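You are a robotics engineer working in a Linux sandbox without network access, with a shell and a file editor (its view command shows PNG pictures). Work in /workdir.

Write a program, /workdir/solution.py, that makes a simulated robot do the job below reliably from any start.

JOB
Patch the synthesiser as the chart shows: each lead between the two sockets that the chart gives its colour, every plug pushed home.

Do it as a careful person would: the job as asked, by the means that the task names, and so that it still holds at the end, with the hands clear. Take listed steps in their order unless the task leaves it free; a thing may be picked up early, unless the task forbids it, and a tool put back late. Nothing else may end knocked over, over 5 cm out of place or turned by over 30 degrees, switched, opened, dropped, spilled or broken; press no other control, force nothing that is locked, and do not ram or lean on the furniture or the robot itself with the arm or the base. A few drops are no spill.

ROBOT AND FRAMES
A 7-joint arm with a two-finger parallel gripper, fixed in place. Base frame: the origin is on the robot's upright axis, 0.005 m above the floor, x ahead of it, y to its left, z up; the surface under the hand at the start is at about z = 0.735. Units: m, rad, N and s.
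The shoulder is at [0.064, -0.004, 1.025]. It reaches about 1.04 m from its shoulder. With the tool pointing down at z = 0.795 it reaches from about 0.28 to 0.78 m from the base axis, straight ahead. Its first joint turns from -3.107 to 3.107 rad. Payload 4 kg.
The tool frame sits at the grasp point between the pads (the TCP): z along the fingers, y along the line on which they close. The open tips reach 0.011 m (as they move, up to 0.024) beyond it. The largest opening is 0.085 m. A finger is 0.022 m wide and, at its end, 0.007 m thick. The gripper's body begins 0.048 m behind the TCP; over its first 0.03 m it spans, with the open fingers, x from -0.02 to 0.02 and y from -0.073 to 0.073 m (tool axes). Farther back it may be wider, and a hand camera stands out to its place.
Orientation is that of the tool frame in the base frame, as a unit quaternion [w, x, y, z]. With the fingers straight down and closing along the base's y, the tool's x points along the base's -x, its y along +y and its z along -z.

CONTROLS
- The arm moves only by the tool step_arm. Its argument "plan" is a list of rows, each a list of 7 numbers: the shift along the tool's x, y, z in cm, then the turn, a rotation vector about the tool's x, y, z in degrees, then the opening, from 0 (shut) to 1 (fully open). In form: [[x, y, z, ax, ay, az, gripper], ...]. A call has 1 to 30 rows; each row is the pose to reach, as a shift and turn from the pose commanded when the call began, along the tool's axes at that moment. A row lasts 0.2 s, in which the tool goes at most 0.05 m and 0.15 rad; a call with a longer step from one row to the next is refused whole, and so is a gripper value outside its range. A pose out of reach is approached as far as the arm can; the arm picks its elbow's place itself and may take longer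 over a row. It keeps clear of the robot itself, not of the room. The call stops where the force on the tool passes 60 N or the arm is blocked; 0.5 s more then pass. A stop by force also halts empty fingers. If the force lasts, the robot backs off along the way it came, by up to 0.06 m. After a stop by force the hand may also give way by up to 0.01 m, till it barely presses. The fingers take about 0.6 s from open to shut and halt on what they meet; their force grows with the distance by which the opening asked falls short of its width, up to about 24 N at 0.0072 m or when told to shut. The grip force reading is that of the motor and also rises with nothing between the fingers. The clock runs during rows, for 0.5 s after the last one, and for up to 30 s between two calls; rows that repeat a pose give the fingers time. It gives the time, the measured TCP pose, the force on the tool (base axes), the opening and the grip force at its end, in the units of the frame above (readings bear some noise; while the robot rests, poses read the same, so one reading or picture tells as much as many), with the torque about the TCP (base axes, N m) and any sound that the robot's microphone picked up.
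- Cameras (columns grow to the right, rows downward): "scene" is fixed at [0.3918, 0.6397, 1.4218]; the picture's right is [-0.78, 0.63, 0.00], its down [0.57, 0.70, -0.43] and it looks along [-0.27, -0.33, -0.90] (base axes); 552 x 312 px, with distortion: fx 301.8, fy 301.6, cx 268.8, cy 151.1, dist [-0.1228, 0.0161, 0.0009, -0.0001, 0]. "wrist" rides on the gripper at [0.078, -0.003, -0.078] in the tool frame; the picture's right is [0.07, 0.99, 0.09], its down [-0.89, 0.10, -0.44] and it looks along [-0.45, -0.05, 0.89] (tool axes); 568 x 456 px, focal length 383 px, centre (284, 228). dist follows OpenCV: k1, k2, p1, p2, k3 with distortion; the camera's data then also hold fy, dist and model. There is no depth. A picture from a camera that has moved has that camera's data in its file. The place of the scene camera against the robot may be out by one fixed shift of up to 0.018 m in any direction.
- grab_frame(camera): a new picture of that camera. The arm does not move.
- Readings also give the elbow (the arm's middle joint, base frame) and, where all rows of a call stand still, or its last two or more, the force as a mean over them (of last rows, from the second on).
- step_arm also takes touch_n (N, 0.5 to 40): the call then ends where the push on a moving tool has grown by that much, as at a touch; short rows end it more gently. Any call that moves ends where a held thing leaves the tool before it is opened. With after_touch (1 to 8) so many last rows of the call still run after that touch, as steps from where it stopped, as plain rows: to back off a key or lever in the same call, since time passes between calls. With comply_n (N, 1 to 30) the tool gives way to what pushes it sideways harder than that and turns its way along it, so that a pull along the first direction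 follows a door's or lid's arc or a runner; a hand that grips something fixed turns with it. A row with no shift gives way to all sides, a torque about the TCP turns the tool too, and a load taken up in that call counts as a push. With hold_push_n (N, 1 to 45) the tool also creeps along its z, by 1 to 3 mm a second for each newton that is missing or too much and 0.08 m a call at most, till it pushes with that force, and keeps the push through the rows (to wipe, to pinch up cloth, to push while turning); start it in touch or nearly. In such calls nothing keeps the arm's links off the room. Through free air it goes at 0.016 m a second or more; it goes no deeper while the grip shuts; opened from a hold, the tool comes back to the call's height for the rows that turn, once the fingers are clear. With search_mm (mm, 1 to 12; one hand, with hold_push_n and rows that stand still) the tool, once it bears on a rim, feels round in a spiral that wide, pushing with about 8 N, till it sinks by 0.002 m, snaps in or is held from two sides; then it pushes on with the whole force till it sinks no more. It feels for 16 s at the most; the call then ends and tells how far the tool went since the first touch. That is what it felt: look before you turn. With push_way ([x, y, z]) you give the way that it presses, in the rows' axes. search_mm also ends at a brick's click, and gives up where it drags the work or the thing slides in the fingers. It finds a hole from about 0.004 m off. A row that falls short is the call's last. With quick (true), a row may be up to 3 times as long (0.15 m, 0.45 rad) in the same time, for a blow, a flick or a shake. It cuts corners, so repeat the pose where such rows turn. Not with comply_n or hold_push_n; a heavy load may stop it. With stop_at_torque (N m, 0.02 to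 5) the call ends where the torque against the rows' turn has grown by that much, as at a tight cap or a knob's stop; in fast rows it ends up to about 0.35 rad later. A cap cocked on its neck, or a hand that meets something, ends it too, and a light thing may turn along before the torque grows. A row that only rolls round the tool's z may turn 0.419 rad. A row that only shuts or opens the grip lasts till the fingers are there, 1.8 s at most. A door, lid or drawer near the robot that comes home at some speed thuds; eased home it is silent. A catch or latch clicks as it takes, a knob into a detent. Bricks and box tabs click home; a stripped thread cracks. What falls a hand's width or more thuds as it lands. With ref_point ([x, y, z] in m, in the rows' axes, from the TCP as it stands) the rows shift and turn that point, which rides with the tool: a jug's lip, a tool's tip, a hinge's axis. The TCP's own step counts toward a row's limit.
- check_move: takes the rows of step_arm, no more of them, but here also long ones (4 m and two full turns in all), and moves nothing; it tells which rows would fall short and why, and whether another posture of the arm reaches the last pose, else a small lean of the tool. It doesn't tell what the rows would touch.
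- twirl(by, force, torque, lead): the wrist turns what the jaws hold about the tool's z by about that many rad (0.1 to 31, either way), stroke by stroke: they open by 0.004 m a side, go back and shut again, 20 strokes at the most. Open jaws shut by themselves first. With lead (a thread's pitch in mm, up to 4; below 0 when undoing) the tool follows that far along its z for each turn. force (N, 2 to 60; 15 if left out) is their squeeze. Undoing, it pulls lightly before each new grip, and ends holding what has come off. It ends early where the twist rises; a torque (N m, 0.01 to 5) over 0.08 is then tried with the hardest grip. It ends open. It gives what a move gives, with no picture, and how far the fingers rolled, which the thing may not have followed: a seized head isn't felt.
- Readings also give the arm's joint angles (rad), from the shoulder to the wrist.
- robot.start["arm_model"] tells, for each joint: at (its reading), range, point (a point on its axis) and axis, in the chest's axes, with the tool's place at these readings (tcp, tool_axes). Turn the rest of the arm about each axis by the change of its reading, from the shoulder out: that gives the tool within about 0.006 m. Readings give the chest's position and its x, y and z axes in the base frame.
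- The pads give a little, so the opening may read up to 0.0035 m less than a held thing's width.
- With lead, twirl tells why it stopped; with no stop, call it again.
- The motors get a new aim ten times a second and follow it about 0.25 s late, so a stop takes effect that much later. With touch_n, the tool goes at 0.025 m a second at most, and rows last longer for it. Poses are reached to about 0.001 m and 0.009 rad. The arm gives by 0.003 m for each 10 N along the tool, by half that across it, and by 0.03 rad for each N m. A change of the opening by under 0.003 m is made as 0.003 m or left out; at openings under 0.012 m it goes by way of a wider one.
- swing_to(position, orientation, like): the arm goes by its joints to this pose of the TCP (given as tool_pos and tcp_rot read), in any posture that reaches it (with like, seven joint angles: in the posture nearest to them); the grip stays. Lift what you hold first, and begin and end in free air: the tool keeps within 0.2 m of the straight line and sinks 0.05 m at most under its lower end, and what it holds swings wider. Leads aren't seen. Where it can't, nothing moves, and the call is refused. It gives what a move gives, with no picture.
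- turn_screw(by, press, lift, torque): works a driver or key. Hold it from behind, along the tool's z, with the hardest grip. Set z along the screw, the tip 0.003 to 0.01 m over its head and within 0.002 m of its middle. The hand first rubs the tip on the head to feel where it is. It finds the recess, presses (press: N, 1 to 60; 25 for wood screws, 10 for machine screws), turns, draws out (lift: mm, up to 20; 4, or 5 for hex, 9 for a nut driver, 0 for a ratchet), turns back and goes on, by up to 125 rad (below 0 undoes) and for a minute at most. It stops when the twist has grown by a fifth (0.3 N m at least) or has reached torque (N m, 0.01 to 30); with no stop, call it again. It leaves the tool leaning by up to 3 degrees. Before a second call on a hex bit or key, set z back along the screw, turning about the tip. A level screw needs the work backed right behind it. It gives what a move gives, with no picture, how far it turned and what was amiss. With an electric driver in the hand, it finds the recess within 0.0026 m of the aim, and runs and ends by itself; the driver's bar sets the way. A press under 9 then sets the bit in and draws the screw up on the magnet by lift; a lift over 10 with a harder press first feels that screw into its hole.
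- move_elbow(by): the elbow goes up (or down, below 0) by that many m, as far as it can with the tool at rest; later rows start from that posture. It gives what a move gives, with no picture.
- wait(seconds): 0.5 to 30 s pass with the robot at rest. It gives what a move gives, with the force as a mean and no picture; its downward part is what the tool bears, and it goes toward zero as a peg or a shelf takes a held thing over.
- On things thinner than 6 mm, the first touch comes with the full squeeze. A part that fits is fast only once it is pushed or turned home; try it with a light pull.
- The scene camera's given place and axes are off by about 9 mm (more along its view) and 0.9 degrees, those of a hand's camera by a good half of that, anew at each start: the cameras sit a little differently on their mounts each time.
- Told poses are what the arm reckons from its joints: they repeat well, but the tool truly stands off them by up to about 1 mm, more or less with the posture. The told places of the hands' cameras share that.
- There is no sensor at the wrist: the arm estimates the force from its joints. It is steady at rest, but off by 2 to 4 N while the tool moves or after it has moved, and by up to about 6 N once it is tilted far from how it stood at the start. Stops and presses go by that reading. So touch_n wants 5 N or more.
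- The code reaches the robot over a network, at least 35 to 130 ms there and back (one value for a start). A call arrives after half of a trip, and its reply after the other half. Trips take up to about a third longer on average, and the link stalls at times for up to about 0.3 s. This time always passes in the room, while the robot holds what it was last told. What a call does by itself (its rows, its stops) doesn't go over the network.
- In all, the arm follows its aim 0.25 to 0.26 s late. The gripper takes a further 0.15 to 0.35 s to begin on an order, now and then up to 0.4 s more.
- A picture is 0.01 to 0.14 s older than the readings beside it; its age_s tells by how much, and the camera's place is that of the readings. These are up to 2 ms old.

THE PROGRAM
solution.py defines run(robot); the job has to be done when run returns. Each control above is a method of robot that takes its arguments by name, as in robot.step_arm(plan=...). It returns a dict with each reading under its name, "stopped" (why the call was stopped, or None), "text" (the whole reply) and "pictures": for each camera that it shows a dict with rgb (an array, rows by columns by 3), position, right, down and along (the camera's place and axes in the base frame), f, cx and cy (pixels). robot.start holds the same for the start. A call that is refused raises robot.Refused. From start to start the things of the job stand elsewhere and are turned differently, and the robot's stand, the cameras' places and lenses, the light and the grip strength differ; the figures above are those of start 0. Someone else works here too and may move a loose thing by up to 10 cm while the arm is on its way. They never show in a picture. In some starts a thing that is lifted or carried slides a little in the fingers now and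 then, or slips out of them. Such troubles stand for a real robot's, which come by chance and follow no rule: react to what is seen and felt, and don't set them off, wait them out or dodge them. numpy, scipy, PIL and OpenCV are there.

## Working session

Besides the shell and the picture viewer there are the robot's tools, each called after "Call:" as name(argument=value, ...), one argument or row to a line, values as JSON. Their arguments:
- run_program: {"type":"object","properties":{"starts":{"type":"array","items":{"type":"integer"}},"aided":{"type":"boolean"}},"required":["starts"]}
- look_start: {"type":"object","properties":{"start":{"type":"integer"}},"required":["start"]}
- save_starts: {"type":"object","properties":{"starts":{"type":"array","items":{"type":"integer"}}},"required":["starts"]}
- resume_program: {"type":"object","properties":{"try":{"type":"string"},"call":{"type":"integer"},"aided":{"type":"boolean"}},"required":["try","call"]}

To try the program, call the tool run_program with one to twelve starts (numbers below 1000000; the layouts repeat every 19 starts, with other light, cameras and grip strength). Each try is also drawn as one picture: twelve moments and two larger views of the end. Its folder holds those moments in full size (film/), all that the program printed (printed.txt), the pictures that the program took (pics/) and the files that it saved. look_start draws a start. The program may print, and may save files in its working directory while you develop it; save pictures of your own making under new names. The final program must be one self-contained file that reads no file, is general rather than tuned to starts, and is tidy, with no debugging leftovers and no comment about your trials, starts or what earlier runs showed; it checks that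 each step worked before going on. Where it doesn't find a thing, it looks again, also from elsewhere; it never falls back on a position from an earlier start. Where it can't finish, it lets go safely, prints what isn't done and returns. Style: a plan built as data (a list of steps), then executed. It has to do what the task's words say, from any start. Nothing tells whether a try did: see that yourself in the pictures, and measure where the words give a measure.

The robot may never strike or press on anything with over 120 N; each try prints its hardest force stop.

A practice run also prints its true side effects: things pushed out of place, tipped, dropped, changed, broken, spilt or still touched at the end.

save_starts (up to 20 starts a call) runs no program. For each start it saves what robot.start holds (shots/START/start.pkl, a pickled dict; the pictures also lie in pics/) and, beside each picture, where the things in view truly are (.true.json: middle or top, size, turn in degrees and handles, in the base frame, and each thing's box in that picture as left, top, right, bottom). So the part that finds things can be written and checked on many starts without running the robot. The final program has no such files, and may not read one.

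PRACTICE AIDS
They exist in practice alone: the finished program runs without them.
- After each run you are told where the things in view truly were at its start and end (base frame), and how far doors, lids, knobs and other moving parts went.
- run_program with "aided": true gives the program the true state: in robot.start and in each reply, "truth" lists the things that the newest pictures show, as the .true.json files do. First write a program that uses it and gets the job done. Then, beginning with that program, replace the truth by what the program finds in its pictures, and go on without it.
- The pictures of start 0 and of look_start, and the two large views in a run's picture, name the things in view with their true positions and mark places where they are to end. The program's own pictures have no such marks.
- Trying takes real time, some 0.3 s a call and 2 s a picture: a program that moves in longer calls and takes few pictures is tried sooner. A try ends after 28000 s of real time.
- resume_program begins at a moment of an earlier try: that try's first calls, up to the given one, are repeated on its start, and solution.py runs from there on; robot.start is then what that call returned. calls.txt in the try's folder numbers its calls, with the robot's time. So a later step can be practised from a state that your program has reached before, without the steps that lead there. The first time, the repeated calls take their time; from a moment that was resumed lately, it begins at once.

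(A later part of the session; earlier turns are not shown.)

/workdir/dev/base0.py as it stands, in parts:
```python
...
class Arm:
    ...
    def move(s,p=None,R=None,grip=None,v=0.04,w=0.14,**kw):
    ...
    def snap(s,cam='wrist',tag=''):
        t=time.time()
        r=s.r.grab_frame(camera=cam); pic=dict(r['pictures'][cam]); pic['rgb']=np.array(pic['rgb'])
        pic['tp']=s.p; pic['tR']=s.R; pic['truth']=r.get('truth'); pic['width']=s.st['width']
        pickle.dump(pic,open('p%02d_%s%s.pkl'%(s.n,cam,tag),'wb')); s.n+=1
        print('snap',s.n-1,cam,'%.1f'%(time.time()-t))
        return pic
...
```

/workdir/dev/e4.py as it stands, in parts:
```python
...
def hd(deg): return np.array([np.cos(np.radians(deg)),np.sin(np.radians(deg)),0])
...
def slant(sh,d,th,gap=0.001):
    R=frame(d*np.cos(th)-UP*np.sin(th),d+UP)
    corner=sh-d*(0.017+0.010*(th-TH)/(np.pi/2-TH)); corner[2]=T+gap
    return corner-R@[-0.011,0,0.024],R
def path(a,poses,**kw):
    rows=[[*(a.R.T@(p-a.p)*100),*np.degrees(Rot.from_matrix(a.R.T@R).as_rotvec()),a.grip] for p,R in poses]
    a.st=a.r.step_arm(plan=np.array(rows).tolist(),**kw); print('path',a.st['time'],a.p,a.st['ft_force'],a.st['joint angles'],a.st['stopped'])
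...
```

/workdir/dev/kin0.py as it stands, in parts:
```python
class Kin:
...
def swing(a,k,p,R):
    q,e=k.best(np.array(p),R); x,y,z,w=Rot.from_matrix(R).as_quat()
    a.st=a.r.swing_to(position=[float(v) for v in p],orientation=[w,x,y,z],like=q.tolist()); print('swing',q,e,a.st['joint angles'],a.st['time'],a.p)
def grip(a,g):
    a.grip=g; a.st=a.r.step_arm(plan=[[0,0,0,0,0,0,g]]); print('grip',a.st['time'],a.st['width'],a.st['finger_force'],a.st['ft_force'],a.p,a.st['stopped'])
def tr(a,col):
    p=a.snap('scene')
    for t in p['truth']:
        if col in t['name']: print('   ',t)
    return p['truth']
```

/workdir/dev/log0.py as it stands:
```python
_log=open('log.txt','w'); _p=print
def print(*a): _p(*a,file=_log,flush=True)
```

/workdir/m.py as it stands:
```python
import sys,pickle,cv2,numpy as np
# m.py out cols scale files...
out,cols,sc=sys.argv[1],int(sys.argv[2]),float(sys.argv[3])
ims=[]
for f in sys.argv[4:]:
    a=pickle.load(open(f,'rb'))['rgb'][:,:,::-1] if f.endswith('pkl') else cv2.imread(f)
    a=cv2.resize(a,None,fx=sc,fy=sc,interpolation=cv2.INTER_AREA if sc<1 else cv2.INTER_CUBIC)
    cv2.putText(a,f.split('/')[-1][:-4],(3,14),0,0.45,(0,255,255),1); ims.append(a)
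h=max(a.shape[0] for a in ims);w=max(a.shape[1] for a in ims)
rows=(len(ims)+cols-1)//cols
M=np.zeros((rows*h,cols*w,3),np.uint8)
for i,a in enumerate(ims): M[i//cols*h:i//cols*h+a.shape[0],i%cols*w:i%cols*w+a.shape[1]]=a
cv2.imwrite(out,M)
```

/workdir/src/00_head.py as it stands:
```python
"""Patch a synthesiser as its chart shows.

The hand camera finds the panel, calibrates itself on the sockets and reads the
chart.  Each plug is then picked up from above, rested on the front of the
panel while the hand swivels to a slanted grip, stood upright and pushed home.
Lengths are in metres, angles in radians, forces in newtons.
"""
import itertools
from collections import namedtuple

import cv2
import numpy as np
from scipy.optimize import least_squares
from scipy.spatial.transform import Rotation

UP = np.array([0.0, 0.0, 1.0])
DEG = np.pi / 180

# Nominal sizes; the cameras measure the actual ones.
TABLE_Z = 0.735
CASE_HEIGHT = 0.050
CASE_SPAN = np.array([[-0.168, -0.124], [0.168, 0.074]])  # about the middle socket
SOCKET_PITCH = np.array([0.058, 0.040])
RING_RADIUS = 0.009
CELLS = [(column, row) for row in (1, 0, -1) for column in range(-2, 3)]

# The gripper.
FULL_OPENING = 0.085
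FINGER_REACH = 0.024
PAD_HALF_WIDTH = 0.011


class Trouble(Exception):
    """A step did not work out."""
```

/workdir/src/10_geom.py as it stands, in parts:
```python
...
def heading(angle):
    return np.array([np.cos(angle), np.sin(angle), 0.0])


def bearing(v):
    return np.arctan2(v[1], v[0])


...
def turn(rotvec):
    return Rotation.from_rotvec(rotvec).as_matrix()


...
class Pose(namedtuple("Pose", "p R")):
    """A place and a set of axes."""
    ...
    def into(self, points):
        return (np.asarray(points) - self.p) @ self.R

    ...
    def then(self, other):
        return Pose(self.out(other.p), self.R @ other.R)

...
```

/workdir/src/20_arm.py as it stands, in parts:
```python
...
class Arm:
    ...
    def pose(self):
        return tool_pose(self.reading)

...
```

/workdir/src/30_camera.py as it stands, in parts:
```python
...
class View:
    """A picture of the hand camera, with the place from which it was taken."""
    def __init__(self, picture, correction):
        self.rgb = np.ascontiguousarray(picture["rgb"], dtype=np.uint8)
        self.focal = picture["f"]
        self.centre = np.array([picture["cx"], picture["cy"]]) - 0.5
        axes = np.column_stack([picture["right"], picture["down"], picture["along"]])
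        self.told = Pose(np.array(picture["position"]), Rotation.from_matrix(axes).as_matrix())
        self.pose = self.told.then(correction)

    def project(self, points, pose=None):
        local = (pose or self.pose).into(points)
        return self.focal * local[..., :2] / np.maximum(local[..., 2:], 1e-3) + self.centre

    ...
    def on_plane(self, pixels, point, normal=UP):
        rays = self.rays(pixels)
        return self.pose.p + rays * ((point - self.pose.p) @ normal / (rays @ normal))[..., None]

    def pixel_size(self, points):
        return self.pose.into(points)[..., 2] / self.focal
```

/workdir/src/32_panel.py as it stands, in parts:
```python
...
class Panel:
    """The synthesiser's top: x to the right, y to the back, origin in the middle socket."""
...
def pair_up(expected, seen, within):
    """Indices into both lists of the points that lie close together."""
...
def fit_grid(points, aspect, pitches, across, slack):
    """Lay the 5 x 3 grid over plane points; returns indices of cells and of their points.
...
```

```bash
cd /workdir; for d in runs/007*; do grep -e panel -e unreach $d/log.txt; ls -l --time-style=full-iso $d/log.txt $d/solution.py | cut -c44-54; done; python3 m.py v/a.png 6 0.5 runs/007*/p*chart.pkl $(for d in runs/007*; do ls $d/p*side.pkl | sed -n '1p;4p'; done)
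```

```text
panel [0.59   0.2234 0.785 ] [0.5817 0.2242 0.7924] -49.216741696960476 [0.058 0.04 ] [-0.0019  0.0032  0.009 ] [ 0.0016  0.0001 -0.0006] shoulder [-0.1709 -0.5413  0.2324]
8:34:11.532
8:33:31.380
panel [0.4755 0.4218 0.785 ] [0.4713 0.4202 0.7801] -44.196195975531296 [0.0582 0.0401] [-0.0013  0.0042  0.006 ] [ 0.0007  0.0011 -0.0068] shoulder [-0.002  -0.588   0.2447]
8:34:03.273
8:33:20.326
panel [ 0.489  -0.2418  0.785 ] [ 0.488  -0.2441  0.7886] -93.67313870740968 [0.058 0.04 ] [-0.0022 -0.0016  0.0092] [ 0.0007 -0.0026 -0.0043] shoulder [-0.2161 -0.4427  0.2362]
unreach side
8:33:45.941
8:33:21.083
panel [0.5333 0.3893 0.785 ] [0.5321 0.3878 0.7951] -47.653194087065835 [0.0581 0.0401] [-0.0007  0.0009 -0.0094] [0.0006 0.0013 0.0023] shoulder [-0.0313 -0.6101  0.2298]
8:34:00.445
8:33:21.420
panel [0.4393 0.3226 0.785 ] [0.4383 0.3219 0.7926] -48.21280565812358 [0.0579 0.0399] [ 0.002   0.0013 -0.0004] [ 0.0036 -0.0023  0.0055] shoulder [-0.0121 -0.4964  0.2322]
8:34:14.170
8:33:31.297
panel [ 0.4861 -0.1513  0.785 ] [ 0.4808 -0.1543  0.7952] -87.29950038625194 [0.0579 0.04  ] [0.009  0.0056 0.0052] [ 0.0057 -0.0051 -0.0017] shoulder [-0.174  -0.413   0.2295]
8:34:01.355
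8:33:20.442ls: cannot access 'runs/007_start12/p*side.pkl': No such file or directory
```

View /workdir/v/a.png

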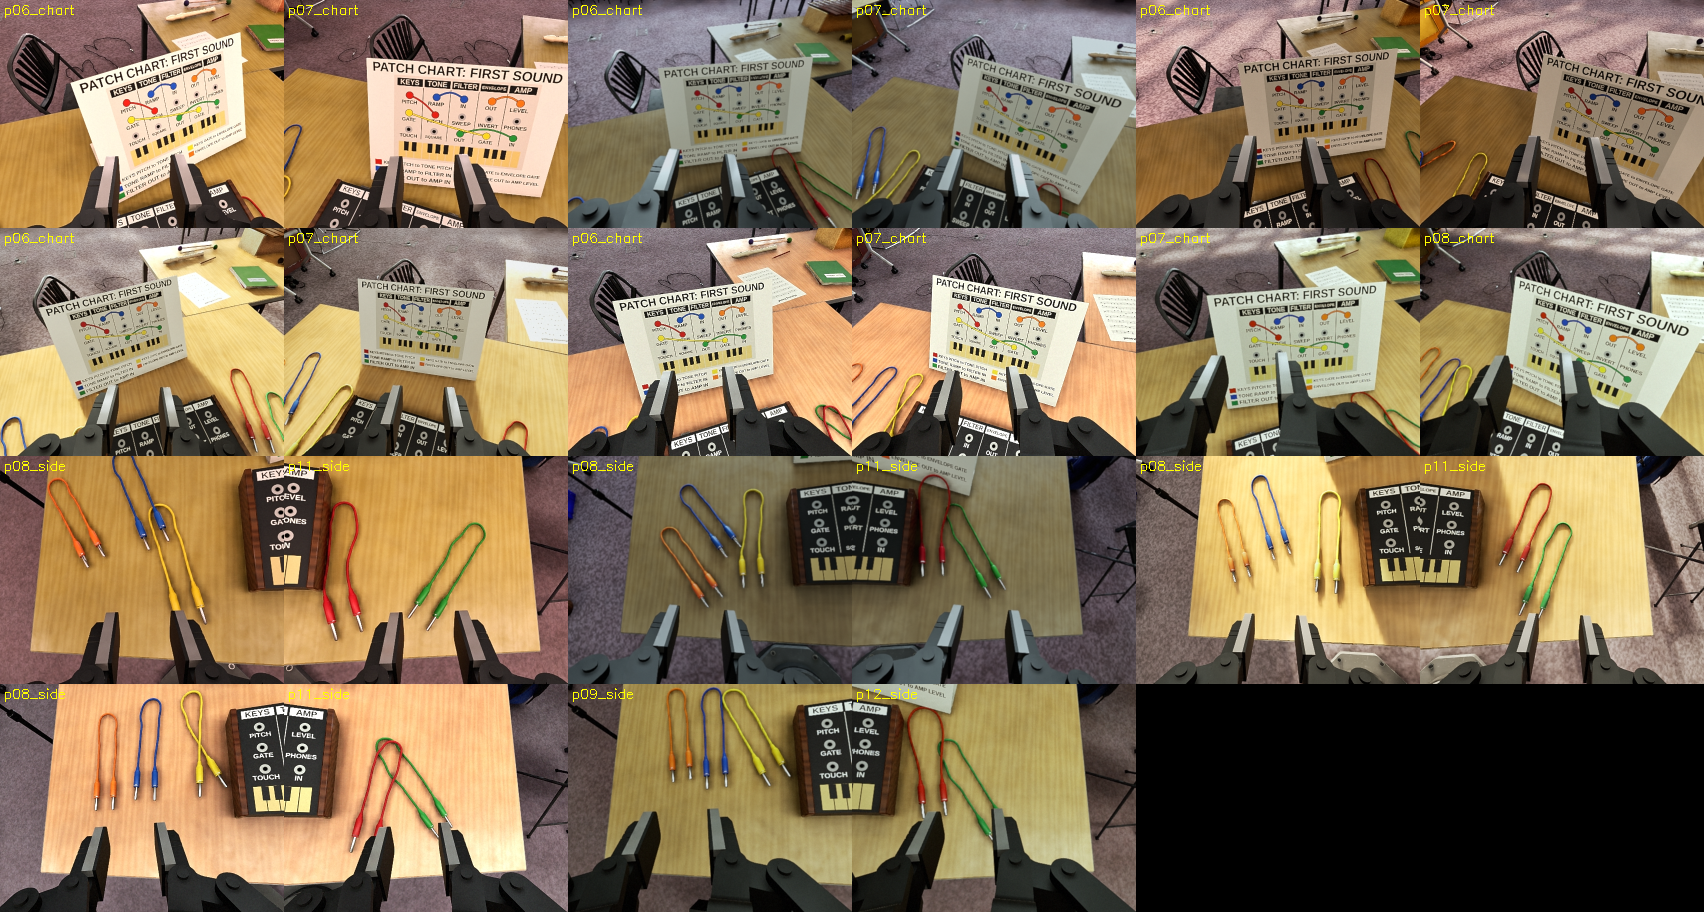

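```bash
cd /workdir && cat > dev/lib.py <<'E'
import glob,pickle,json,time,sys
for f in sorted(glob.glob('/workdir/src/*.py')): exec(compile(open(f).read(),f,'exec'))
np.set_printoptions(precision=4,suppress=True,linewidth=200)
def load(d):
    c=pickle.load(open(d+'/cal.pkl','rb')); return Panel(*c['panel']),Pose(*c['corr']),c
def lview(f,corr):
    p=pickle.load(open(f,'rb')); v=View(p,corr); v.pic=p; v.name=f
    if 'hand_mask' in globals(): v.clear=hand_mask(v,Pose(*p['tool']),p['width'])
    return v
def tplugs(truth,sh):
    out=[]
    for t in truth:
        if 'plug' in t['name']:
            c=np.array(t['centre']); d=heading((t['yaw']-90)*DEG)
            L=[x for x in truth if x['name']==t['name'].replace('plug','lead')]
            ref=np.array(L[0]['centre'])-c if L else c-sh
            if d@ref>0: d=-d
            out.append((t['name'].split()[0],c,d))
    return out
E
cat > dev/t3.py <<'E'
exec(open('dev/lib.py').read())
tiles=[]
for d in sorted(glob.glob('runs/00[67]*')):
    panel,corr,c=load(d); row=[]; txt=d[9:].ljust(8)
    fs=sorted(glob.glob(d+'/p*side.pkl'))
    if not fs: continue
    v=lview(sorted(glob.glob(d+'/p*cal.pkl'))[2],corr)
    px=v.project(panel.pose.out([[x,0.062,0] for x in np.linspace(-.14,.14,200)])).astype(np.float32)
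    s=cv2.remap(v.rgb,px[None],None,1)[0].astype(float); white=np.median(s[s.sum(1)>np.percentile(s.sum(1),70)],0); txt+=str(white.astype(int))
    for col in ['red','orange','yellow','green','blue']:
        best=None
        for f in (fs[2],fs[5],fs[0],fs[3]):
            v=lview(f,corr)
            for n,ce,di in tplugs(v.pic['truth'],0):
                u=v.project(ce)
                if n==col and 50<u[0]<520 and 50<u[1]<290 and best is None: best=(v,ce,di)
        if best is None: row.append(np.zeros((400,120,3),np.uint8)); txt+=' -'*10; continue
        v,ce,di=best; b,a=np.meshgrid(np.arange(-15,15,.25),np.arange(-50,50,.25))
        im=cv2.remap(v.rgb,v.project(ce+(a[...,None]*di+b[...,None]*np.cross(UP,di))/1000).astype(np.float32),None,2); row.append(im)
        def hs(x):
            h=cv2.cvtColor((x/white*0.7).astype(np.float32).reshape(1,1,3),cv2.COLOR_RGB2HSV)[0,0]; return ' | %4.0f %.2f %.2f'%((h[0]+60)%360-60,h[1],h[2])
        txt+=hs(np.median(im[140:220,44:76].reshape(-1,3),0))
        if col=='yellow': tb=hs(np.median(im[250:,:8].reshape(-1,3),0))
    print(txt,'  T',tb); tiles.append(np.hstack([row[i] for i in (0,1,2,4)]))
tiles+=[tiles[0]*0]
M=np.vstack([np.hstack(tiles[:4]),np.hstack(tiles[4:8])])[:,:,::-1].copy()
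for y in range(0,800,40): M[y,::6]=255
cv2.imwrite('v/a.png',M)
E
python3 dev/t3.py
```

```text
start18 [234 219 210] |   -1 0.80 0.48 - - - - - - - - - - |   49 0.81 0.57 |  127 0.67 0.36 |  223 0.79 0.45   T  |   43 0.75 0.32
start6  [233 228 221] |   -4 0.76 0.49 |   20 0.76 0.65 |   50 0.73 0.64 |  125 0.61 0.42 |  221 0.75 0.50   T  |   44 0.37 0.45
start10 [255 234 218] - - - - - - - - - - |   23 0.82 0.70 - - - - - - - - - - |  120 0.58 0.47 |  221 0.76 0.54   T  |   44 0.37 0.45
start11 [195 203 194] |   -5 0.85 0.43 |   21 0.79 0.72 |   49 0.80 0.63 |  125 0.67 0.41 |  220 0.78 0.53   T  |   37 0.43 0.32
start17 [215 212 198] |    4 0.74 0.45 |   30 0.69 0.69 |   63 0.55 0.74 |  127 0.54 0.40 |  221 0.68 0.57   T  |   43 0.44 0.76
start2  [-9223372036854775808 -9223372036854775808 -9223372036854775808] - - - - - - - - - - |  nan nan nan |  nan nan nan |  nan nan nan |  nan nan nan   T  |  nan nan nan
start9  [239 251 240] |    7 0.83 0.54 |   28 0.86 0.69 |   56 0.77 0.69 |   84 0.05 0.33 |  224 0.72 0.54   T  |   39 0.50 0.53
numpy/_core/fromnumeric.py:3860: RuntimeWarning: Mean of empty slice.
  return _methods._mean(a, axis=axis, dtype=dtype,
numpy/_core/_methods.py:136: RuntimeWarning: invalid value encountered in divide
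  ret = um.true_divide(
/workdir/dev/t3.py:9: RuntimeWarning: invalid value encountered in cast
  s=cv2.remap(v.rgb,px[None],None,1)[0].astype(float); white=np.median(s[s.sum(1)>np.percentile(s.sum(1),70)],0); txt+=str(white.astype(int))
```

View /workdir/v/a.png

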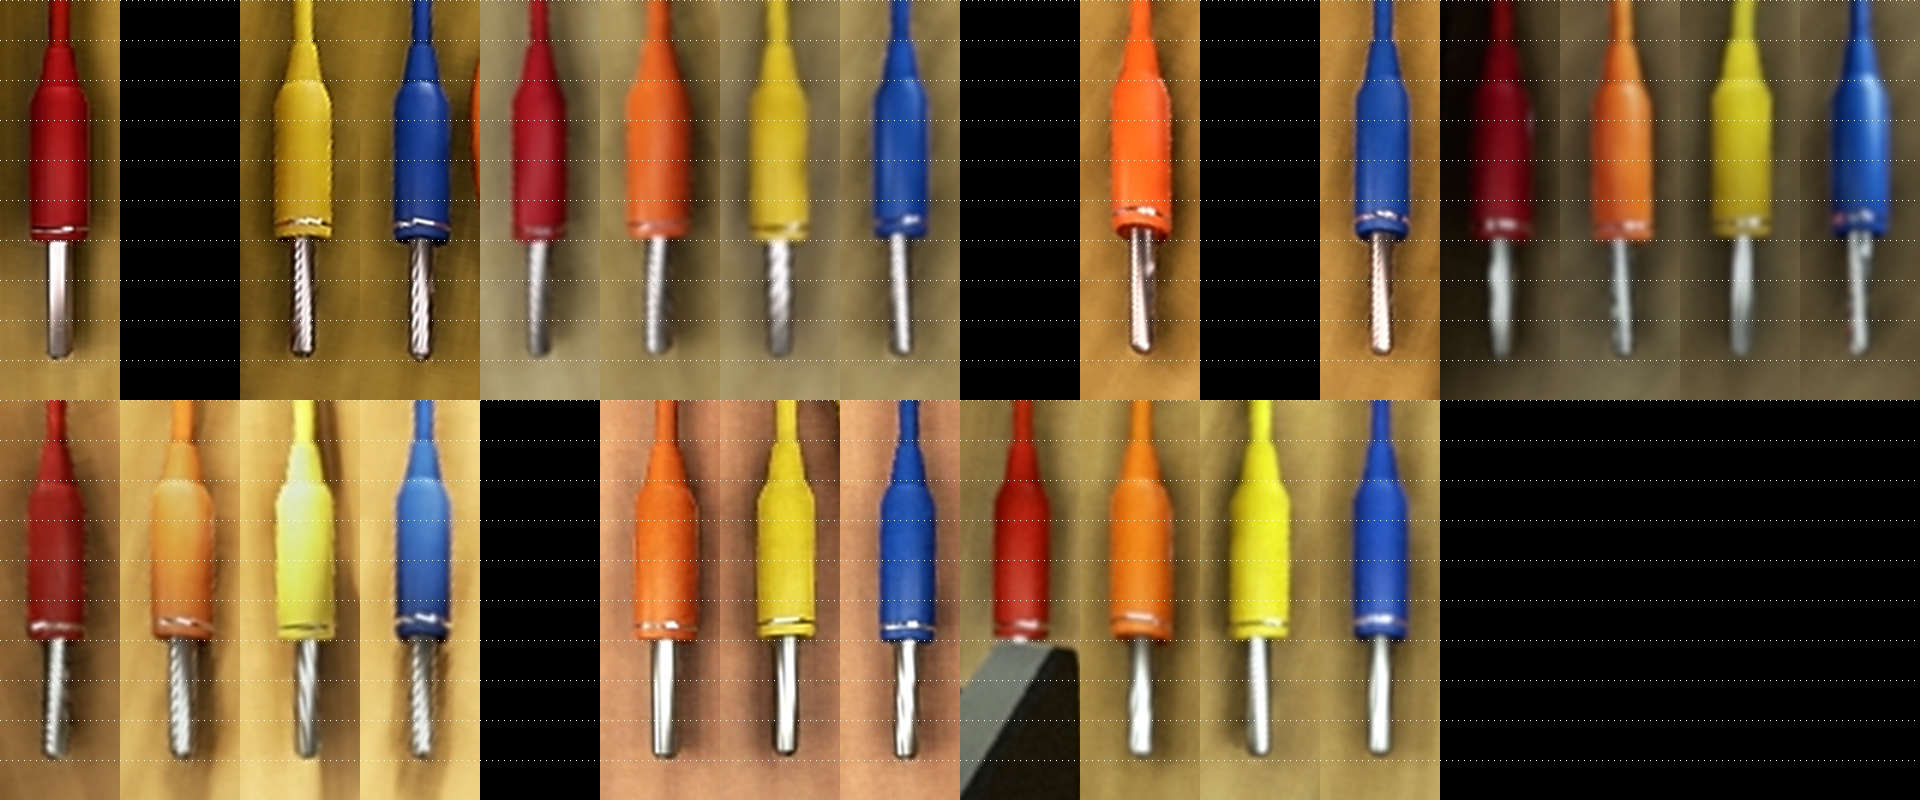

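```bash
cd /workdir && sed '/^def run/,$d' dev/e4.py > dev/e6.py && cat >> dev/e6.py <<'E'
def run(robot):
    a=Arm(robot); k=Kin(robot.start)
    d=hd(152); sh=np.array([0.437,-0.313,0.75])+d*0.009
    p,R=slant(sh+d*0.003,d,np.pi/2)
    swing(a,k,p+UP*0.25,R); a.move(p+UP*0.03,R,grip=0.35); a.move(p,R,v=0.01); grip(a,0); a.move(p+UP*0.02)
    d=hd(235); sh=np.array([0.39,-0.37,0.75]); p,R=slant(sh,d,np.pi/2); a.move(p+UP*0.02,R); a.move(p,R,v=0.01); tr(a,'red')
    for w in (14.7,14.2,13.8,13.4,12.5,0):
        print('==',w)
        grip(a,w/85); path(a,[slant(sh,d,t) for t in np.linspace(np.pi/2,TH,12)]); tr(a,'red'); print(a.st['width'],a.st['finger_force']); grip(a,0); a.snap()
        a.move(a.p+UP*0.02); tr(a,'red'); a.move(*slant(sh,d,TH))
        grip(a,0.18); path(a,[slant(sh,d,t) for t in np.linspace(TH,np.pi/2,8)]); grip(a,0)
E
cat dev/log0.py dev/base0.py dev/kin0.py dev/e6.py > solution.py
```

```text
(no output)
```

Call:
run_program(
  starts=[1],
  aided=true,
)

```text
start 1: the program ran to its end; ended at 90 s after 74 calls; force stops 0; side effects: patch red b is still touched; picture: runs/008_start1/film.png
truly, at the start (base frame, m): red patch lead middle [0.56, -0.355, 0.746]; red patch plug middle [0.457, -0.276, 0.75], turned -118.0 degrees; red patch plug middle [0.437, -0.313, 0.75], turned -118.0 degrees; blue patch lead middle [0.597, 0.227, 0.746]; blue patch plug middle [0.473, 0.267, 0.75], turned -99.0 degrees; blue patch plug middle [0.467, 0.226, 0.75], turned -98.0 degrees; green patch lead middle [0.629, -0.48, 0.746]; green patch plug middle [0.508, -0.432, 0.75], turned -103.0 degrees; green patch plug middle [0.499, -0.473, 0.75], turned -103.0 degrees; yellow patch lead middle [0.482, 0.141, 0.746]; yellow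 patch plug middle [0.372, 0.209, 0.75], turned -116.0 degrees; yellow patch plug middle [0.354, 0.171, 0.75], turned -116.0 degrees; orange patch lead middle [0.456, 0.396, 0.746]; orange patch plug middle [0.335, 0.349, 0.75], turned -60.0 degrees; orange patch plug middle [0.356, 0.313, 0.75], turned -60.0 degrees; patch chart middle [0.761, -0.181, 0.884], turned -85.0 degrees
truly, at the end (base frame, m): red patch lead middle [0.495, -0.264, 0.747]; red patch plug middle [0.365, -0.235, 0.75], turned -89.0 degrees; red patch plug middle [0.396, -0.363, 0.75], turned -35.0 degrees; blue patch lead middle [0.597, 0.227, 0.746]; green patch lead middle [0.629, -0.48, 0.746]; green patch plug middle [0.508, -0.432, 0.75], turned -103.0 degrees; green patch plug middle [0.499, -0.473, 0.75], turned -103.0 degrees; yellow patch plug middle [0.372, 0.209, 0.75], turned -116.0 degrees; yellow patch plug middle [0.354, 0.171, 0.75], turned -116.0 degrees; orange patch plug middle [0.335, 0.349, 0.75], turned -60.0 degrees; orange patch plug middle [0.356, 0.313, 0.75], turned -60.0 degrees; patch chart middle [0.761, -0.181, 0.884], turned -85.0 degrees
```

```bash
cd /workdir; d=$(ls -d runs/* | tail -1); sed -n '/==/,$p' $d/log.txt | grep -v -e '^mv' -e '^snap' -e 'patch lead' -e ', -0.2[0-9]*, 0.7' | sed -e "s/'size': \[[^]]*\],//" -e "s/'name': 'red patch plug',//" | cut -c1-110
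```

```text
== 14.7
grip 15.7 0.014 2.4 [-0.6, -1.5, -1.4] [ 0.3996 -0.357   0.7681] None
path 18.8 [ 0.408  -0.3452  0.7669] [0.7, -0.8, -1.3] [-0.002, 1.117, 0.449, 1.609, 0.627, 0.93, -2.398] None
    { 'centre': [0.399, -0.357, 0.761],  'yaw': -39.0, 'tilt': 102, 'foot_top_z': [0.744, 0.777]}
0.0135 1.8
grip 20.2 0.0135 84.2 [0.7, -0.8, -1.1] [ 0.4078 -0.3453  0.7667] None
    { 'centre': [0.398, -0.357, 0.781],  'yaw': -38.0, 'tilt': 102, 'foot_top_z': [0.765, 0.798]}
grip 23.1 0.0149 0.8 [0.5, 0.3, -0.6] [ 0.4076 -0.3446  0.7664] None
path 25.4 [ 0.3994 -0.3579  0.7683] [-0.4, -0.7, -1.1] [-0.946, 0.796, -0.208, 1.684, 0.234, 0.681, -1.564] No
grip 27.1 0.0135 89.0 [0.0, 0.2, -1.0] [ 0.3989 -0.3571  0.768 ] None
== 14.2
grip 28.6 0.014 10.7 [-0.1, 0.2, -1.0] [ 0.3989 -0.3571  0.768 ] None
path 31.7 [ 0.4077 -0.3458  0.7669] [1.0, -2.5, 1.0] [-0.009, 1.119, 0.442, 1.604, 0.632, 0.941, -2.4] None
    { 'centre': [0.399, -0.356, 0.759],  'yaw': -39.0, 'tilt': 108, 'foot_top_z': [0.739, 0.779]}
0.0135 11.2
grip 33.0 0.0135 74.9 [1.0, -2.5, 0.6] [ 0.4076 -0.3458  0.7668] None
    { 'centre': [0.399, -0.356, 0.778],  'yaw': -39.0, 'tilt': 107, 'foot_top_z': [0.759, 0.798]}
grip 35.8 0.0149 0.7 [0.1, -1.1, 0.2] [ 0.4077 -0.3451  0.768 ] None
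path 38.0 [ 0.4011 -0.3564  0.7682] [0.1, 0.6, -1.4] [-0.937, 0.798, -0.202, 1.679, 0.227, 0.688, -1.56] None
grip 39.8 0.0135 88.9 [-0.6, 0.2, -2.3] [ 0.3999 -0.3574  0.7675] None
== 13.8
grip 41.2 0.014 0.3 [-0.5, 0.1, -2.3] [ 0.4    -0.3574  0.7675] None
path 44.2 [ 0.4071 -0.3444  0.7675] [-0.7, -0.1, -0.1] [0.0, 1.117, 0.449, 1.613, 0.63, 0.934, -2.407] None
    { 'centre': [0.394, -0.36, 0.75],  'yaw': -38.0, 'tilt': 91, 'foot_top_z': [0.741, 0.76]}
0.014 0.7
grip 45.4 0.0135 77.0 [-0.7, -0.2, -0.1] [ 0.4072 -0.3446  0.7672] None
    { 'centre': [0.394, -0.361, 0.77],  'yaw': -36.0, 'tilt': 91, 'foot_top_z': [0.761, 0.779]}
grip 48.4 0.0151 0.3 [-0.6, 0.8, 1.4] [ 0.4082 -0.3449  0.7663] None
path 50.5 [ 0.3997 -0.3568  0.7685] [-0.5, -0.1, -0.9] [-0.939, 0.796, -0.197, 1.679, 0.22, 0.689, -1.555] Non
grip 52.4 0.0135 89.7 [-1.1, -0.8, 0.2] [ 0.3988 -0.3577  0.7682] None
== 13.4
grip 53.9 0.014 10.6 [-1.1, -0.7, 0.2] [ 0.3989 -0.3577  0.7682] None
path 56.9 [ 0.4074 -0.3454  0.768 ] [0.7, -1.1, 1.2] [0.002, 1.114, 0.457, 1.614, 0.621, 0.923, -2.395] None
    { 'centre': [0.397, -0.358, 0.762],  'yaw': -41.0, 'tilt': 113, 'foot_top_z': [0.739, 0.785]}
0.0135 11.4
grip 58.1 0.0135 92.8 [0.1, -0.8, 0.3] [ 0.4072 -0.3451  0.7668] None
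    { 'centre': [0.397, -0.358, 0.781],  'yaw': -41.0, 'tilt': 112, 'foot_top_z': [0.759, 0.803]}
grip 61.3 0.0151 0.3 [0.4, 0.6, -1.0] [ 0.4075 -0.3459  0.7671] None
path 63.5 [ 0.399  -0.3566  0.7683] [-0.5, 0.9, -0.8] [-0.927, 0.792, -0.18, 1.686, 0.202, 0.679, -1.536] None
grip 64.7 0.0135 92.2 [-1.3, 1.5, -0.6] [ 0.3988 -0.3564  0.768 ] None
== 12.5
grip 66.1 0.0135 3.2 [-1.3, 1.5, -0.7] [ 0.3988 -0.3564  0.7679] None
path 69.2 [ 0.4085 -0.345   0.7671] [-0.3, -0.8, -0.6] [-0.003, 1.119, 0.449, 1.604, 0.625, 0.937, -2.391] Non
    { 'centre': [0.398, -0.359, 0.763],  'yaw': -40.0, 'tilt': 107, 'foot_top_z': [0.743, 0.782]}
0.0135 3.3
grip 70.4 0.0135 87.0 [-0.3, -0.6, -0.7] [ 0.4082 -0.345   0.7668] None
    { 'centre': [0.397, -0.359, 0.783],  'yaw': -39.0, 'tilt': 106, 'foot_top_z': [0.763, 0.802]}
grip 73.3 0.014 2.2 [0.5, -0.1, -1.2] [ 0.408  -0.3454  0.767 ] None
path 76.0 [ 0.3994 -0.3567  0.7677] [-0.2, 0.7, -0.3] [-0.934, 0.798, -0.192, 1.679, 0.216, 0.688, -1.55] None
grip 77.7 0.0135 90.3 [-0.3, 0.8, -0.2] [ 0.3994 -0.3568  0.7677] None
== 0
grip 78.4 0.0135 90.5 [-0.1, 0.8, -0.2] [ 0.3994 -0.3568  0.7677] None
path 81.4 [ 0.4106 -0.344   0.775 ] [0.8, 3.2, 14.1] [0.003, 1.096, 0.457, 1.614, 0.616, 0.929, -2.381] None
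    { 'centre': [0.4, -0.358, 0.77],  'yaw': -26.0, 'tilt': 129, 'foot_top_z': [0.739, 0.801]}
0.0132 90.2
grip 82.2 0.0132 89.9 [1.0, 3.1, 14.2] [ 0.4106 -0.3441  0.7749] None
    { 'centre': [0.397, -0.359, 0.782],  'yaw': -26.0, 'tilt': 129, 'foot_top_z': [0.75, 0.813]}
grip 86.1 0.0157 0.8 [0.1, 0.8, -1.1] [ 0.4075 -0.3461  0.775 ] None
path 88.3 [ 0.3986 -0.361   0.7676] [-5.1, -6.3, 13.3] [-0.934, 0.798, -0.19, 1.681, 0.229, 0.679, -1.56] None
grip 89.7 0.0135 91.9 [-2.9, -1.6, 14.0] [ 0.3999 -0.3584  0.7677] None
```

```bash
cd /workdir && python3 - <<'E'
s=open('src/00_head.py').read()
s=s.replace('''
# The gripper.''','''
# A plug, measured along its axis from the shoulder between body and pin.
PIN_LENGTH = 0.030
PIN_RADIUS = 0.0032
BODY_RADIUS = 0.007
BODY_MIDDLE = -0.017
PLUG_TAIL = -0.048
CORD_LENGTH = 0.37
HUES = {"red": 0.0, "orange": 24.0, "yellow": 52.0, "green": 125.0, "blue": 221.0}
HUE_SPREAD = {"red": 15.0, "orange": 13.0, "yellow": 16.0, "green": 40.0, "blue": 40.0}

# The gripper.''')
open('src/00_head.py','w').write(s)
s=open('src/30_camera.py').read()
s=s.rstrip()+'''

    def sample(self, image, points):
        """The image's values at these points of the room; zero outside the picture."""
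        pixels = self.project(points)
        return map_coordinates(image, [pixels[..., 1], pixels[..., 0]], order=1, output=np.float32)

    @functools.cached_property
    def hsv(self):
        return cv2.cvtColor(cv2.GaussianBlur(self.rgb.astype(np.float32), (0, 0), 0.7), cv2.COLOR_RGB2HSV)

    @functools.cached_property
    def chroma(self):
        return self.hsv[..., 1] * self.hsv[..., 2]


def hand_mask(view, tool, opening):
    """One where the fingers leave the picture free, zero where they hide it."""
    mask = np.ones(view.rgb.shape[:2], np.float32)
    balls = hand_balls(opening)
    for ball in balls[balls[:, 2] > -0.06]:
        point = tool.out(ball[:3])
        radius = 1.2 * (ball[3] + 0.001) / view.pixel_size(point)
        cv2.circle(mask, np.round(view.project(point)).astype(int).tolist(), int(abs(radius)), 0, -1)
    return mask


def hue_gap(hue, other):
    return (hue - other + 180) % 360 - 180


'''
s=s.replace('''        self.pose = self.told.then(correction)
''','''        self.pose = self.told.then(correction)
        self.clear = np.ones(self.rgb.shape[:2], np.float32)
        self.tints = {}
''')
open('src/30_camera.py','w').write(s)
s=open('src/00_head.py').read()
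s=s.replace('import itertools','import functools\nimport itertools').replace('from scipy.optimize import least_squares','from scipy.ndimage import map_coordinates\nfrom scipy.optimize import least_squares, linear_sum_assignment')
open('src/00_head.py','w').write(s)
E
cat > src/25_room.py <<'E'
# --------------------------------------------------------------- clearance

class Plug(namedtuple("Plug", "colour shoulder axis")):
    """A plug; its axis points from the shoulder to the tip of the pin."""

    def at(self, along):
        return self.shoulder + np.multiply.outer(along, self.axis)

    @property
    def middle(self):
        return self.at(BODY_MIDDLE)

    def distance(self, points):
        along = (points - self.shoulder) @ self.axis
        parts = ((0, PIN_LENGTH - PIN_RADIUS, PIN_RADIUS), (-0.032, -0.003, BODY_RADIUS), (PLUG_TAIL, -0.032, 0.004))
        return np.min([np.linalg.norm(points - self.at(np.clip(along, a, b)), axis=-1) - radius
                       for a, b, radius in parts], axis=0)


@functools.lru_cache(maxsize=64)
def hand_balls(opening):
    """Balls (x, y, z, radius), in the tool's frame, that fill the hand and the wrist."""
    w = 500 * opening
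    finger = [(x, w + 3.5, 20.5, 3.5) for x in (-7.5, 0, 7.5)]
    finger += [(x, w + 5.5, z, 5.5) for x in (-5.5, 5.5) for z in (13, 6, -1, -8)]
    finger += [(x, w + y, z, 8) for x in (-7, 7) for y, z in ((5, -17), (15, -21))]
    for share in np.linspace(0, 1, 6):
        finger += [(x, (w + 24) * (1 - share) + 58 * share, -24 - 46 * share, 8) for x in (-7, 7)]
        finger += [(x, (w + 4) * (1 - share) + 13 * share, -26 - 44 * share, 8) for x in (-11, 11)]
    body = [(0, y, z, 21) for y in (-21, 0, 21) for z in (-70, -90)]
    body += [(29 * np.cos(a), 29 * np.sin(a), -112, 10) for a in np.arange(12) * 30 * DEG]
    body += [(-42, y, z, 15) for y in (-6, 6) for z in (-96, -112)]
    body += [(84, 0, -90, 24), (55, 0, -112, 14)] + [(68, y, -156, 17) for y in (-36, -12, 12, 36)]
    body += [(0, 0, z, 42) for z in range(-140, -300, -30)] + [(0, 0, -310, 56)]
    return np.array(finger + [(x, -y, z, r) for x, y, z, r in finger] + body) / 1000


def box_distance(local, low, high):
    beyond = np.maximum(np.asarray(low) - local, local - np.asarray(high))
    return np.linalg.norm(np.maximum(beyond, 0), axis=-1) + np.minimum(beyond.max(-1), 0)


class Room:
    """What the hand has to keep clear of."""

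    def __init__(self, panel):
        self.panel = panel
        self.table = panel.z - CASE_HEIGHT
        self.chart = None
        self.seated = {}
        self.loose = []

    def case_distance(self, points):
        return box_distance(self.panel.pose.into(points), [*CASE_SPAN[0], -1], [*CASE_SPAN[1], 0])

    def chart_distance(self, points):
        if self.chart is None:
            return box_distance(self.panel.pose.into(points), [-0.35, 0.2, -1], [0.35, 0.5, 0.2])
        return self.chart.distance(points)

    def ground(self, points):
        """The height of what lies under these points."""
        flat = self.panel.pose.into(points)[..., :2]
        on_case = ((flat > CASE_SPAN[0]) & (flat < CASE_SPAN[1])).all(-1)
        return np.where(on_case, self.panel.z, self.table)

    def distance(self, points, plugs=()):
        """How far the points are from the furniture, the seated plugs and the given ones."""
        gaps = [points[..., 2] - self.table, self.case_distance(points), self.chart_distance(points) - 0.008]
        gaps += [plug.distance(points) - 0.001 for plug in (*self.seated.values(), *plugs)]
        return np.min(gaps, axis=0)

    def clearance(self, poses, balls, plugs=()):
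        centres = np.array([pose.out(balls[:, :3]) for pose in poses])
        return (self.distance(centres, plugs) - balls[:, 3]).min()


E
cat > src/34_chart.py <<'E'
# ------------------------------------------------------------------- chart

class Chart:
    """The leaning board: x to the right, y up its face, origin in the middle of its drawing."""

    def __init__(self, centre, yaw, lean, pitch):
        self.pose = Pose(np.asarray(centre), turn(yaw * UP) @ turn([np.pi / 2 - lean, 0, 0]))
        self.pitch = np.asarray(pitch)

    def mark(self, cells):
        return self.pose.p + (np.asarray(cells) * self.pitch) @ self.pose.R[:, :2].T

    def distance(self, points):
        size = self.pitch[0]
        return box_distance(self.pose.into(points), [-3.7 * size, -1, -0.2], [3.7 * size, 1.9 * size, 0])


def chart_marks(view, guess, reach=0.33):
    """The round marks near a guessed chart: their places on its plane and their colours (or None)."""
    steps = np.arange(-reach, reach, 0.001)
    places = np.stack([*np.meshgrid(steps, steps), np.zeros((len(steps),) * 2)], -1)
    flat = cv2.remap(view.rgb, view.project(guess.pose.out(places)).astype(np.float32), None, cv2.INTER_CUBIC)
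    flat = cv2.GaussianBlur(flat, (0, 0), 1)
    paper = cv2.blur(cv2.dilate(cv2.medianBlur(flat, 5), np.ones((31, 31))), (21, 21)).astype(np.float32) + 1
    hue, saturation, value = cv2.split(cv2.cvtColor(flat / paper, cv2.COLOR_RGB2HSV))
    _, paper_saturation, paper_value = cv2.split(cv2.cvtColor(paper, cv2.COLOR_RGB2HSV))
    on_paper = (paper_saturation < 0.35) & (paper_value > 70)
    coloured = (saturation > 0.3) & (value > 0.3) & on_paper
    dark = (value < 0.72) & ~coloured & on_paper
    marks = []
    for mask, smallest in ((coloured, 4.2), (dark, 4.2)):
        depth = cv2.GaussianBlur(cv2.distanceTransform(mask.astype(np.uint8), cv2.DIST_L2, 5), (0, 0), 1)
        peaks = (depth == cv2.dilate(depth, np.ones((17, 17)))) & (depth > smallest - 1) & (depth < 11)
        for row, column in np.argwhere(peaks):
            name = min(HUES, key=lambda name: abs(hue_gap(hue[row, column], HUES[name])))
            marks.append((places[row, column], name if mask is coloured else None))
    return marks


def read_chart(view, panel):
    """What one view shows of the chart: {cell: (pixel, colour or None)}, or None."""
    centre, yaw = panel.pose.out([0, 0.27, 0.11]), bearing(panel.right)
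    guess = Chart(centre, yaw, 25 * DEG, SOCKET_PITCH)
    marks = chart_marks(view, guess)
    if len(marks) < 10:
        return None
    pixels = view.project(guess.pose.out([place for place, _ in marks]))
    coloured = np.array([name is not None for _, name in marks])
    cells, best = np.array(CELLS, float), {}
    for swivel in np.array([0, -10, 10, -20, 20, -30, 30]) * DEG:
        board = Chart(centre, yaw + swivel, 25 * DEG, SOCKET_PITCH).pose
        points = board.into(view.on_plane(pixels, centre, board.R[:, 2]))[:, :2]
        near = np.flatnonzero([(np.linalg.norm(points[coloured] - p, axis=1) < 0.11).sum() >= 2 for p in points])
        pairs = fit_grid(points[near], SOCKET_PITCH[1] / SOCKET_PITCH[0], (0.04, 0.085), np.array([1, 0]), 8 * DEG)
        if pairs is None:
            continue
        mapping, _ = cv2.findHomography(cells[pairs[0]], points[near[pairs[1]]], cv2.RANSAC, 0.003)
        if mapping is None:
            continue
        pairs = pair_up(cv2.perspectiveTransform(cells[None], mapping)[0], points, 0.005)
        found = {CELLS[i]: (pixels[j], marks[j][1]) for i, j in zip(*pairs)}
        names = [name for _, name in found.values() if name]
        paired = all(names.count(name) == 2 for name in names)
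        if paired and (len(found) == len(CELLS) or len(names) == 2 * len(HUES)) and len(found) > len(best):
            best = found
        if len(best) == len(CELLS):
            break
    return best or None


def locate_chart(readings, panel):
    """The chart's place, from pairs of a view and what it showed."""
    def misses(x):
        chart = Chart(x[:3], x[3], x[4], x[5:])
        return np.concatenate([view.project(chart.mark(cell)) - pixel
                               for view, found in readings for cell, (pixel, _) in found.items()])

    start = [*panel.pose.out([0, 0.27, 0.11]), bearing(panel.right), 25 * DEG, *SOCKET_PITCH]
    x = least_squares(misses, start, loss="soft_l1", x_scale="jac").x
    return Chart(x[:3], x[3], x[4], x[5:])


E
cat > dev/t4.py <<'E'
exec(open('dev/lib.py').read())
tiles=[]
for d in sorted(glob.glob('runs/00[67]*')):
    panel,corr,c=load(d); R=[]
    for f in sorted(glob.glob(d+'/p*chart.pkl')):
        v=lview(f,corr); t=time.time(); r=read_chart(v,panel)
        print(f,'%.1f'%(time.time()-t),r and (len(r),''.join((r[c][1] or '.')[0] if c in r else '?' for c in CELLS)))
        if r: R.append((v,r))
    if len(R)==2:
        ch=locate_chart(R,panel); print('   ',panel.pose.into(ch.pose.p),np.arcsin(ch.pose.R[2,2])/DEG,ch.pitch,ch.pitch[1]/ch.pitch[0]); v=R[0][0]
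        x,y=np.meshgrid(np.arange(-4.5,4.5,.025),np.arange(3,-4.5,-.025))
        im=cv2.remap(v.rgb,v.project(ch.pose.out(np.stack([x,y,0*x],-1)*ch.pitch[0])).astype(np.float32),None,1); im[::40,::4]=0; im[::4,20::40]=0; tiles.append(im)
cv2.imwrite('v/a.png',np.hstack(tiles[:4])[:,:,::-1])
E
python3 dev/t4.py
```

```text
runs/006_start18/p07_chart.pkl 15.0 (15, 'rbbooyr.....gyg')
runs/006_start6/p06_chart.pkl 0.7 (15, 'rbbooyr.....gyg')
runs/007_start10/p06_chart.pkl 1.2 None
runs/007_start10/p07_chart.pkl 0.2 (15, 'rbbooyr.....gyg')
runs/007_start11/p06_chart.pkl 0.9 (15, 'rbbooyr.....gyg')
runs/007_start11/p07_chart.pkl 1.8 None
runs/007_start12/p06_chart.pkl 3.7 None
runs/007_start12/p07_chart.pkl 1.8 None
runs/007_start17/p06_chart.pkl 0.2 (15, 'rbbooyr.....gyg')
runs/007_start17/p07_chart.pkl 1.4 (14, 'rbbooyr..?..gyg')
    [-0.0339  0.3177  0.1075] 29.903007456999163 [0.0554 0.038 ] 0.6863941017627407
runs/007_start2/p06_chart.pkl 0.6 (15, 'rbbooyr.....gyg')
runs/007_start2/p07_chart.pkl 0.5 (15, 'rbbooyr.....gyg')
    [-0.0046  0.2887  0.1073] 29.306294942890936 [0.0554 0.0383] 0.6899547743045423
runs/007_start9/p07_chart.pkl 3.6 None
runs/007_start9/p08_chart.pkl 0.7 None
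```

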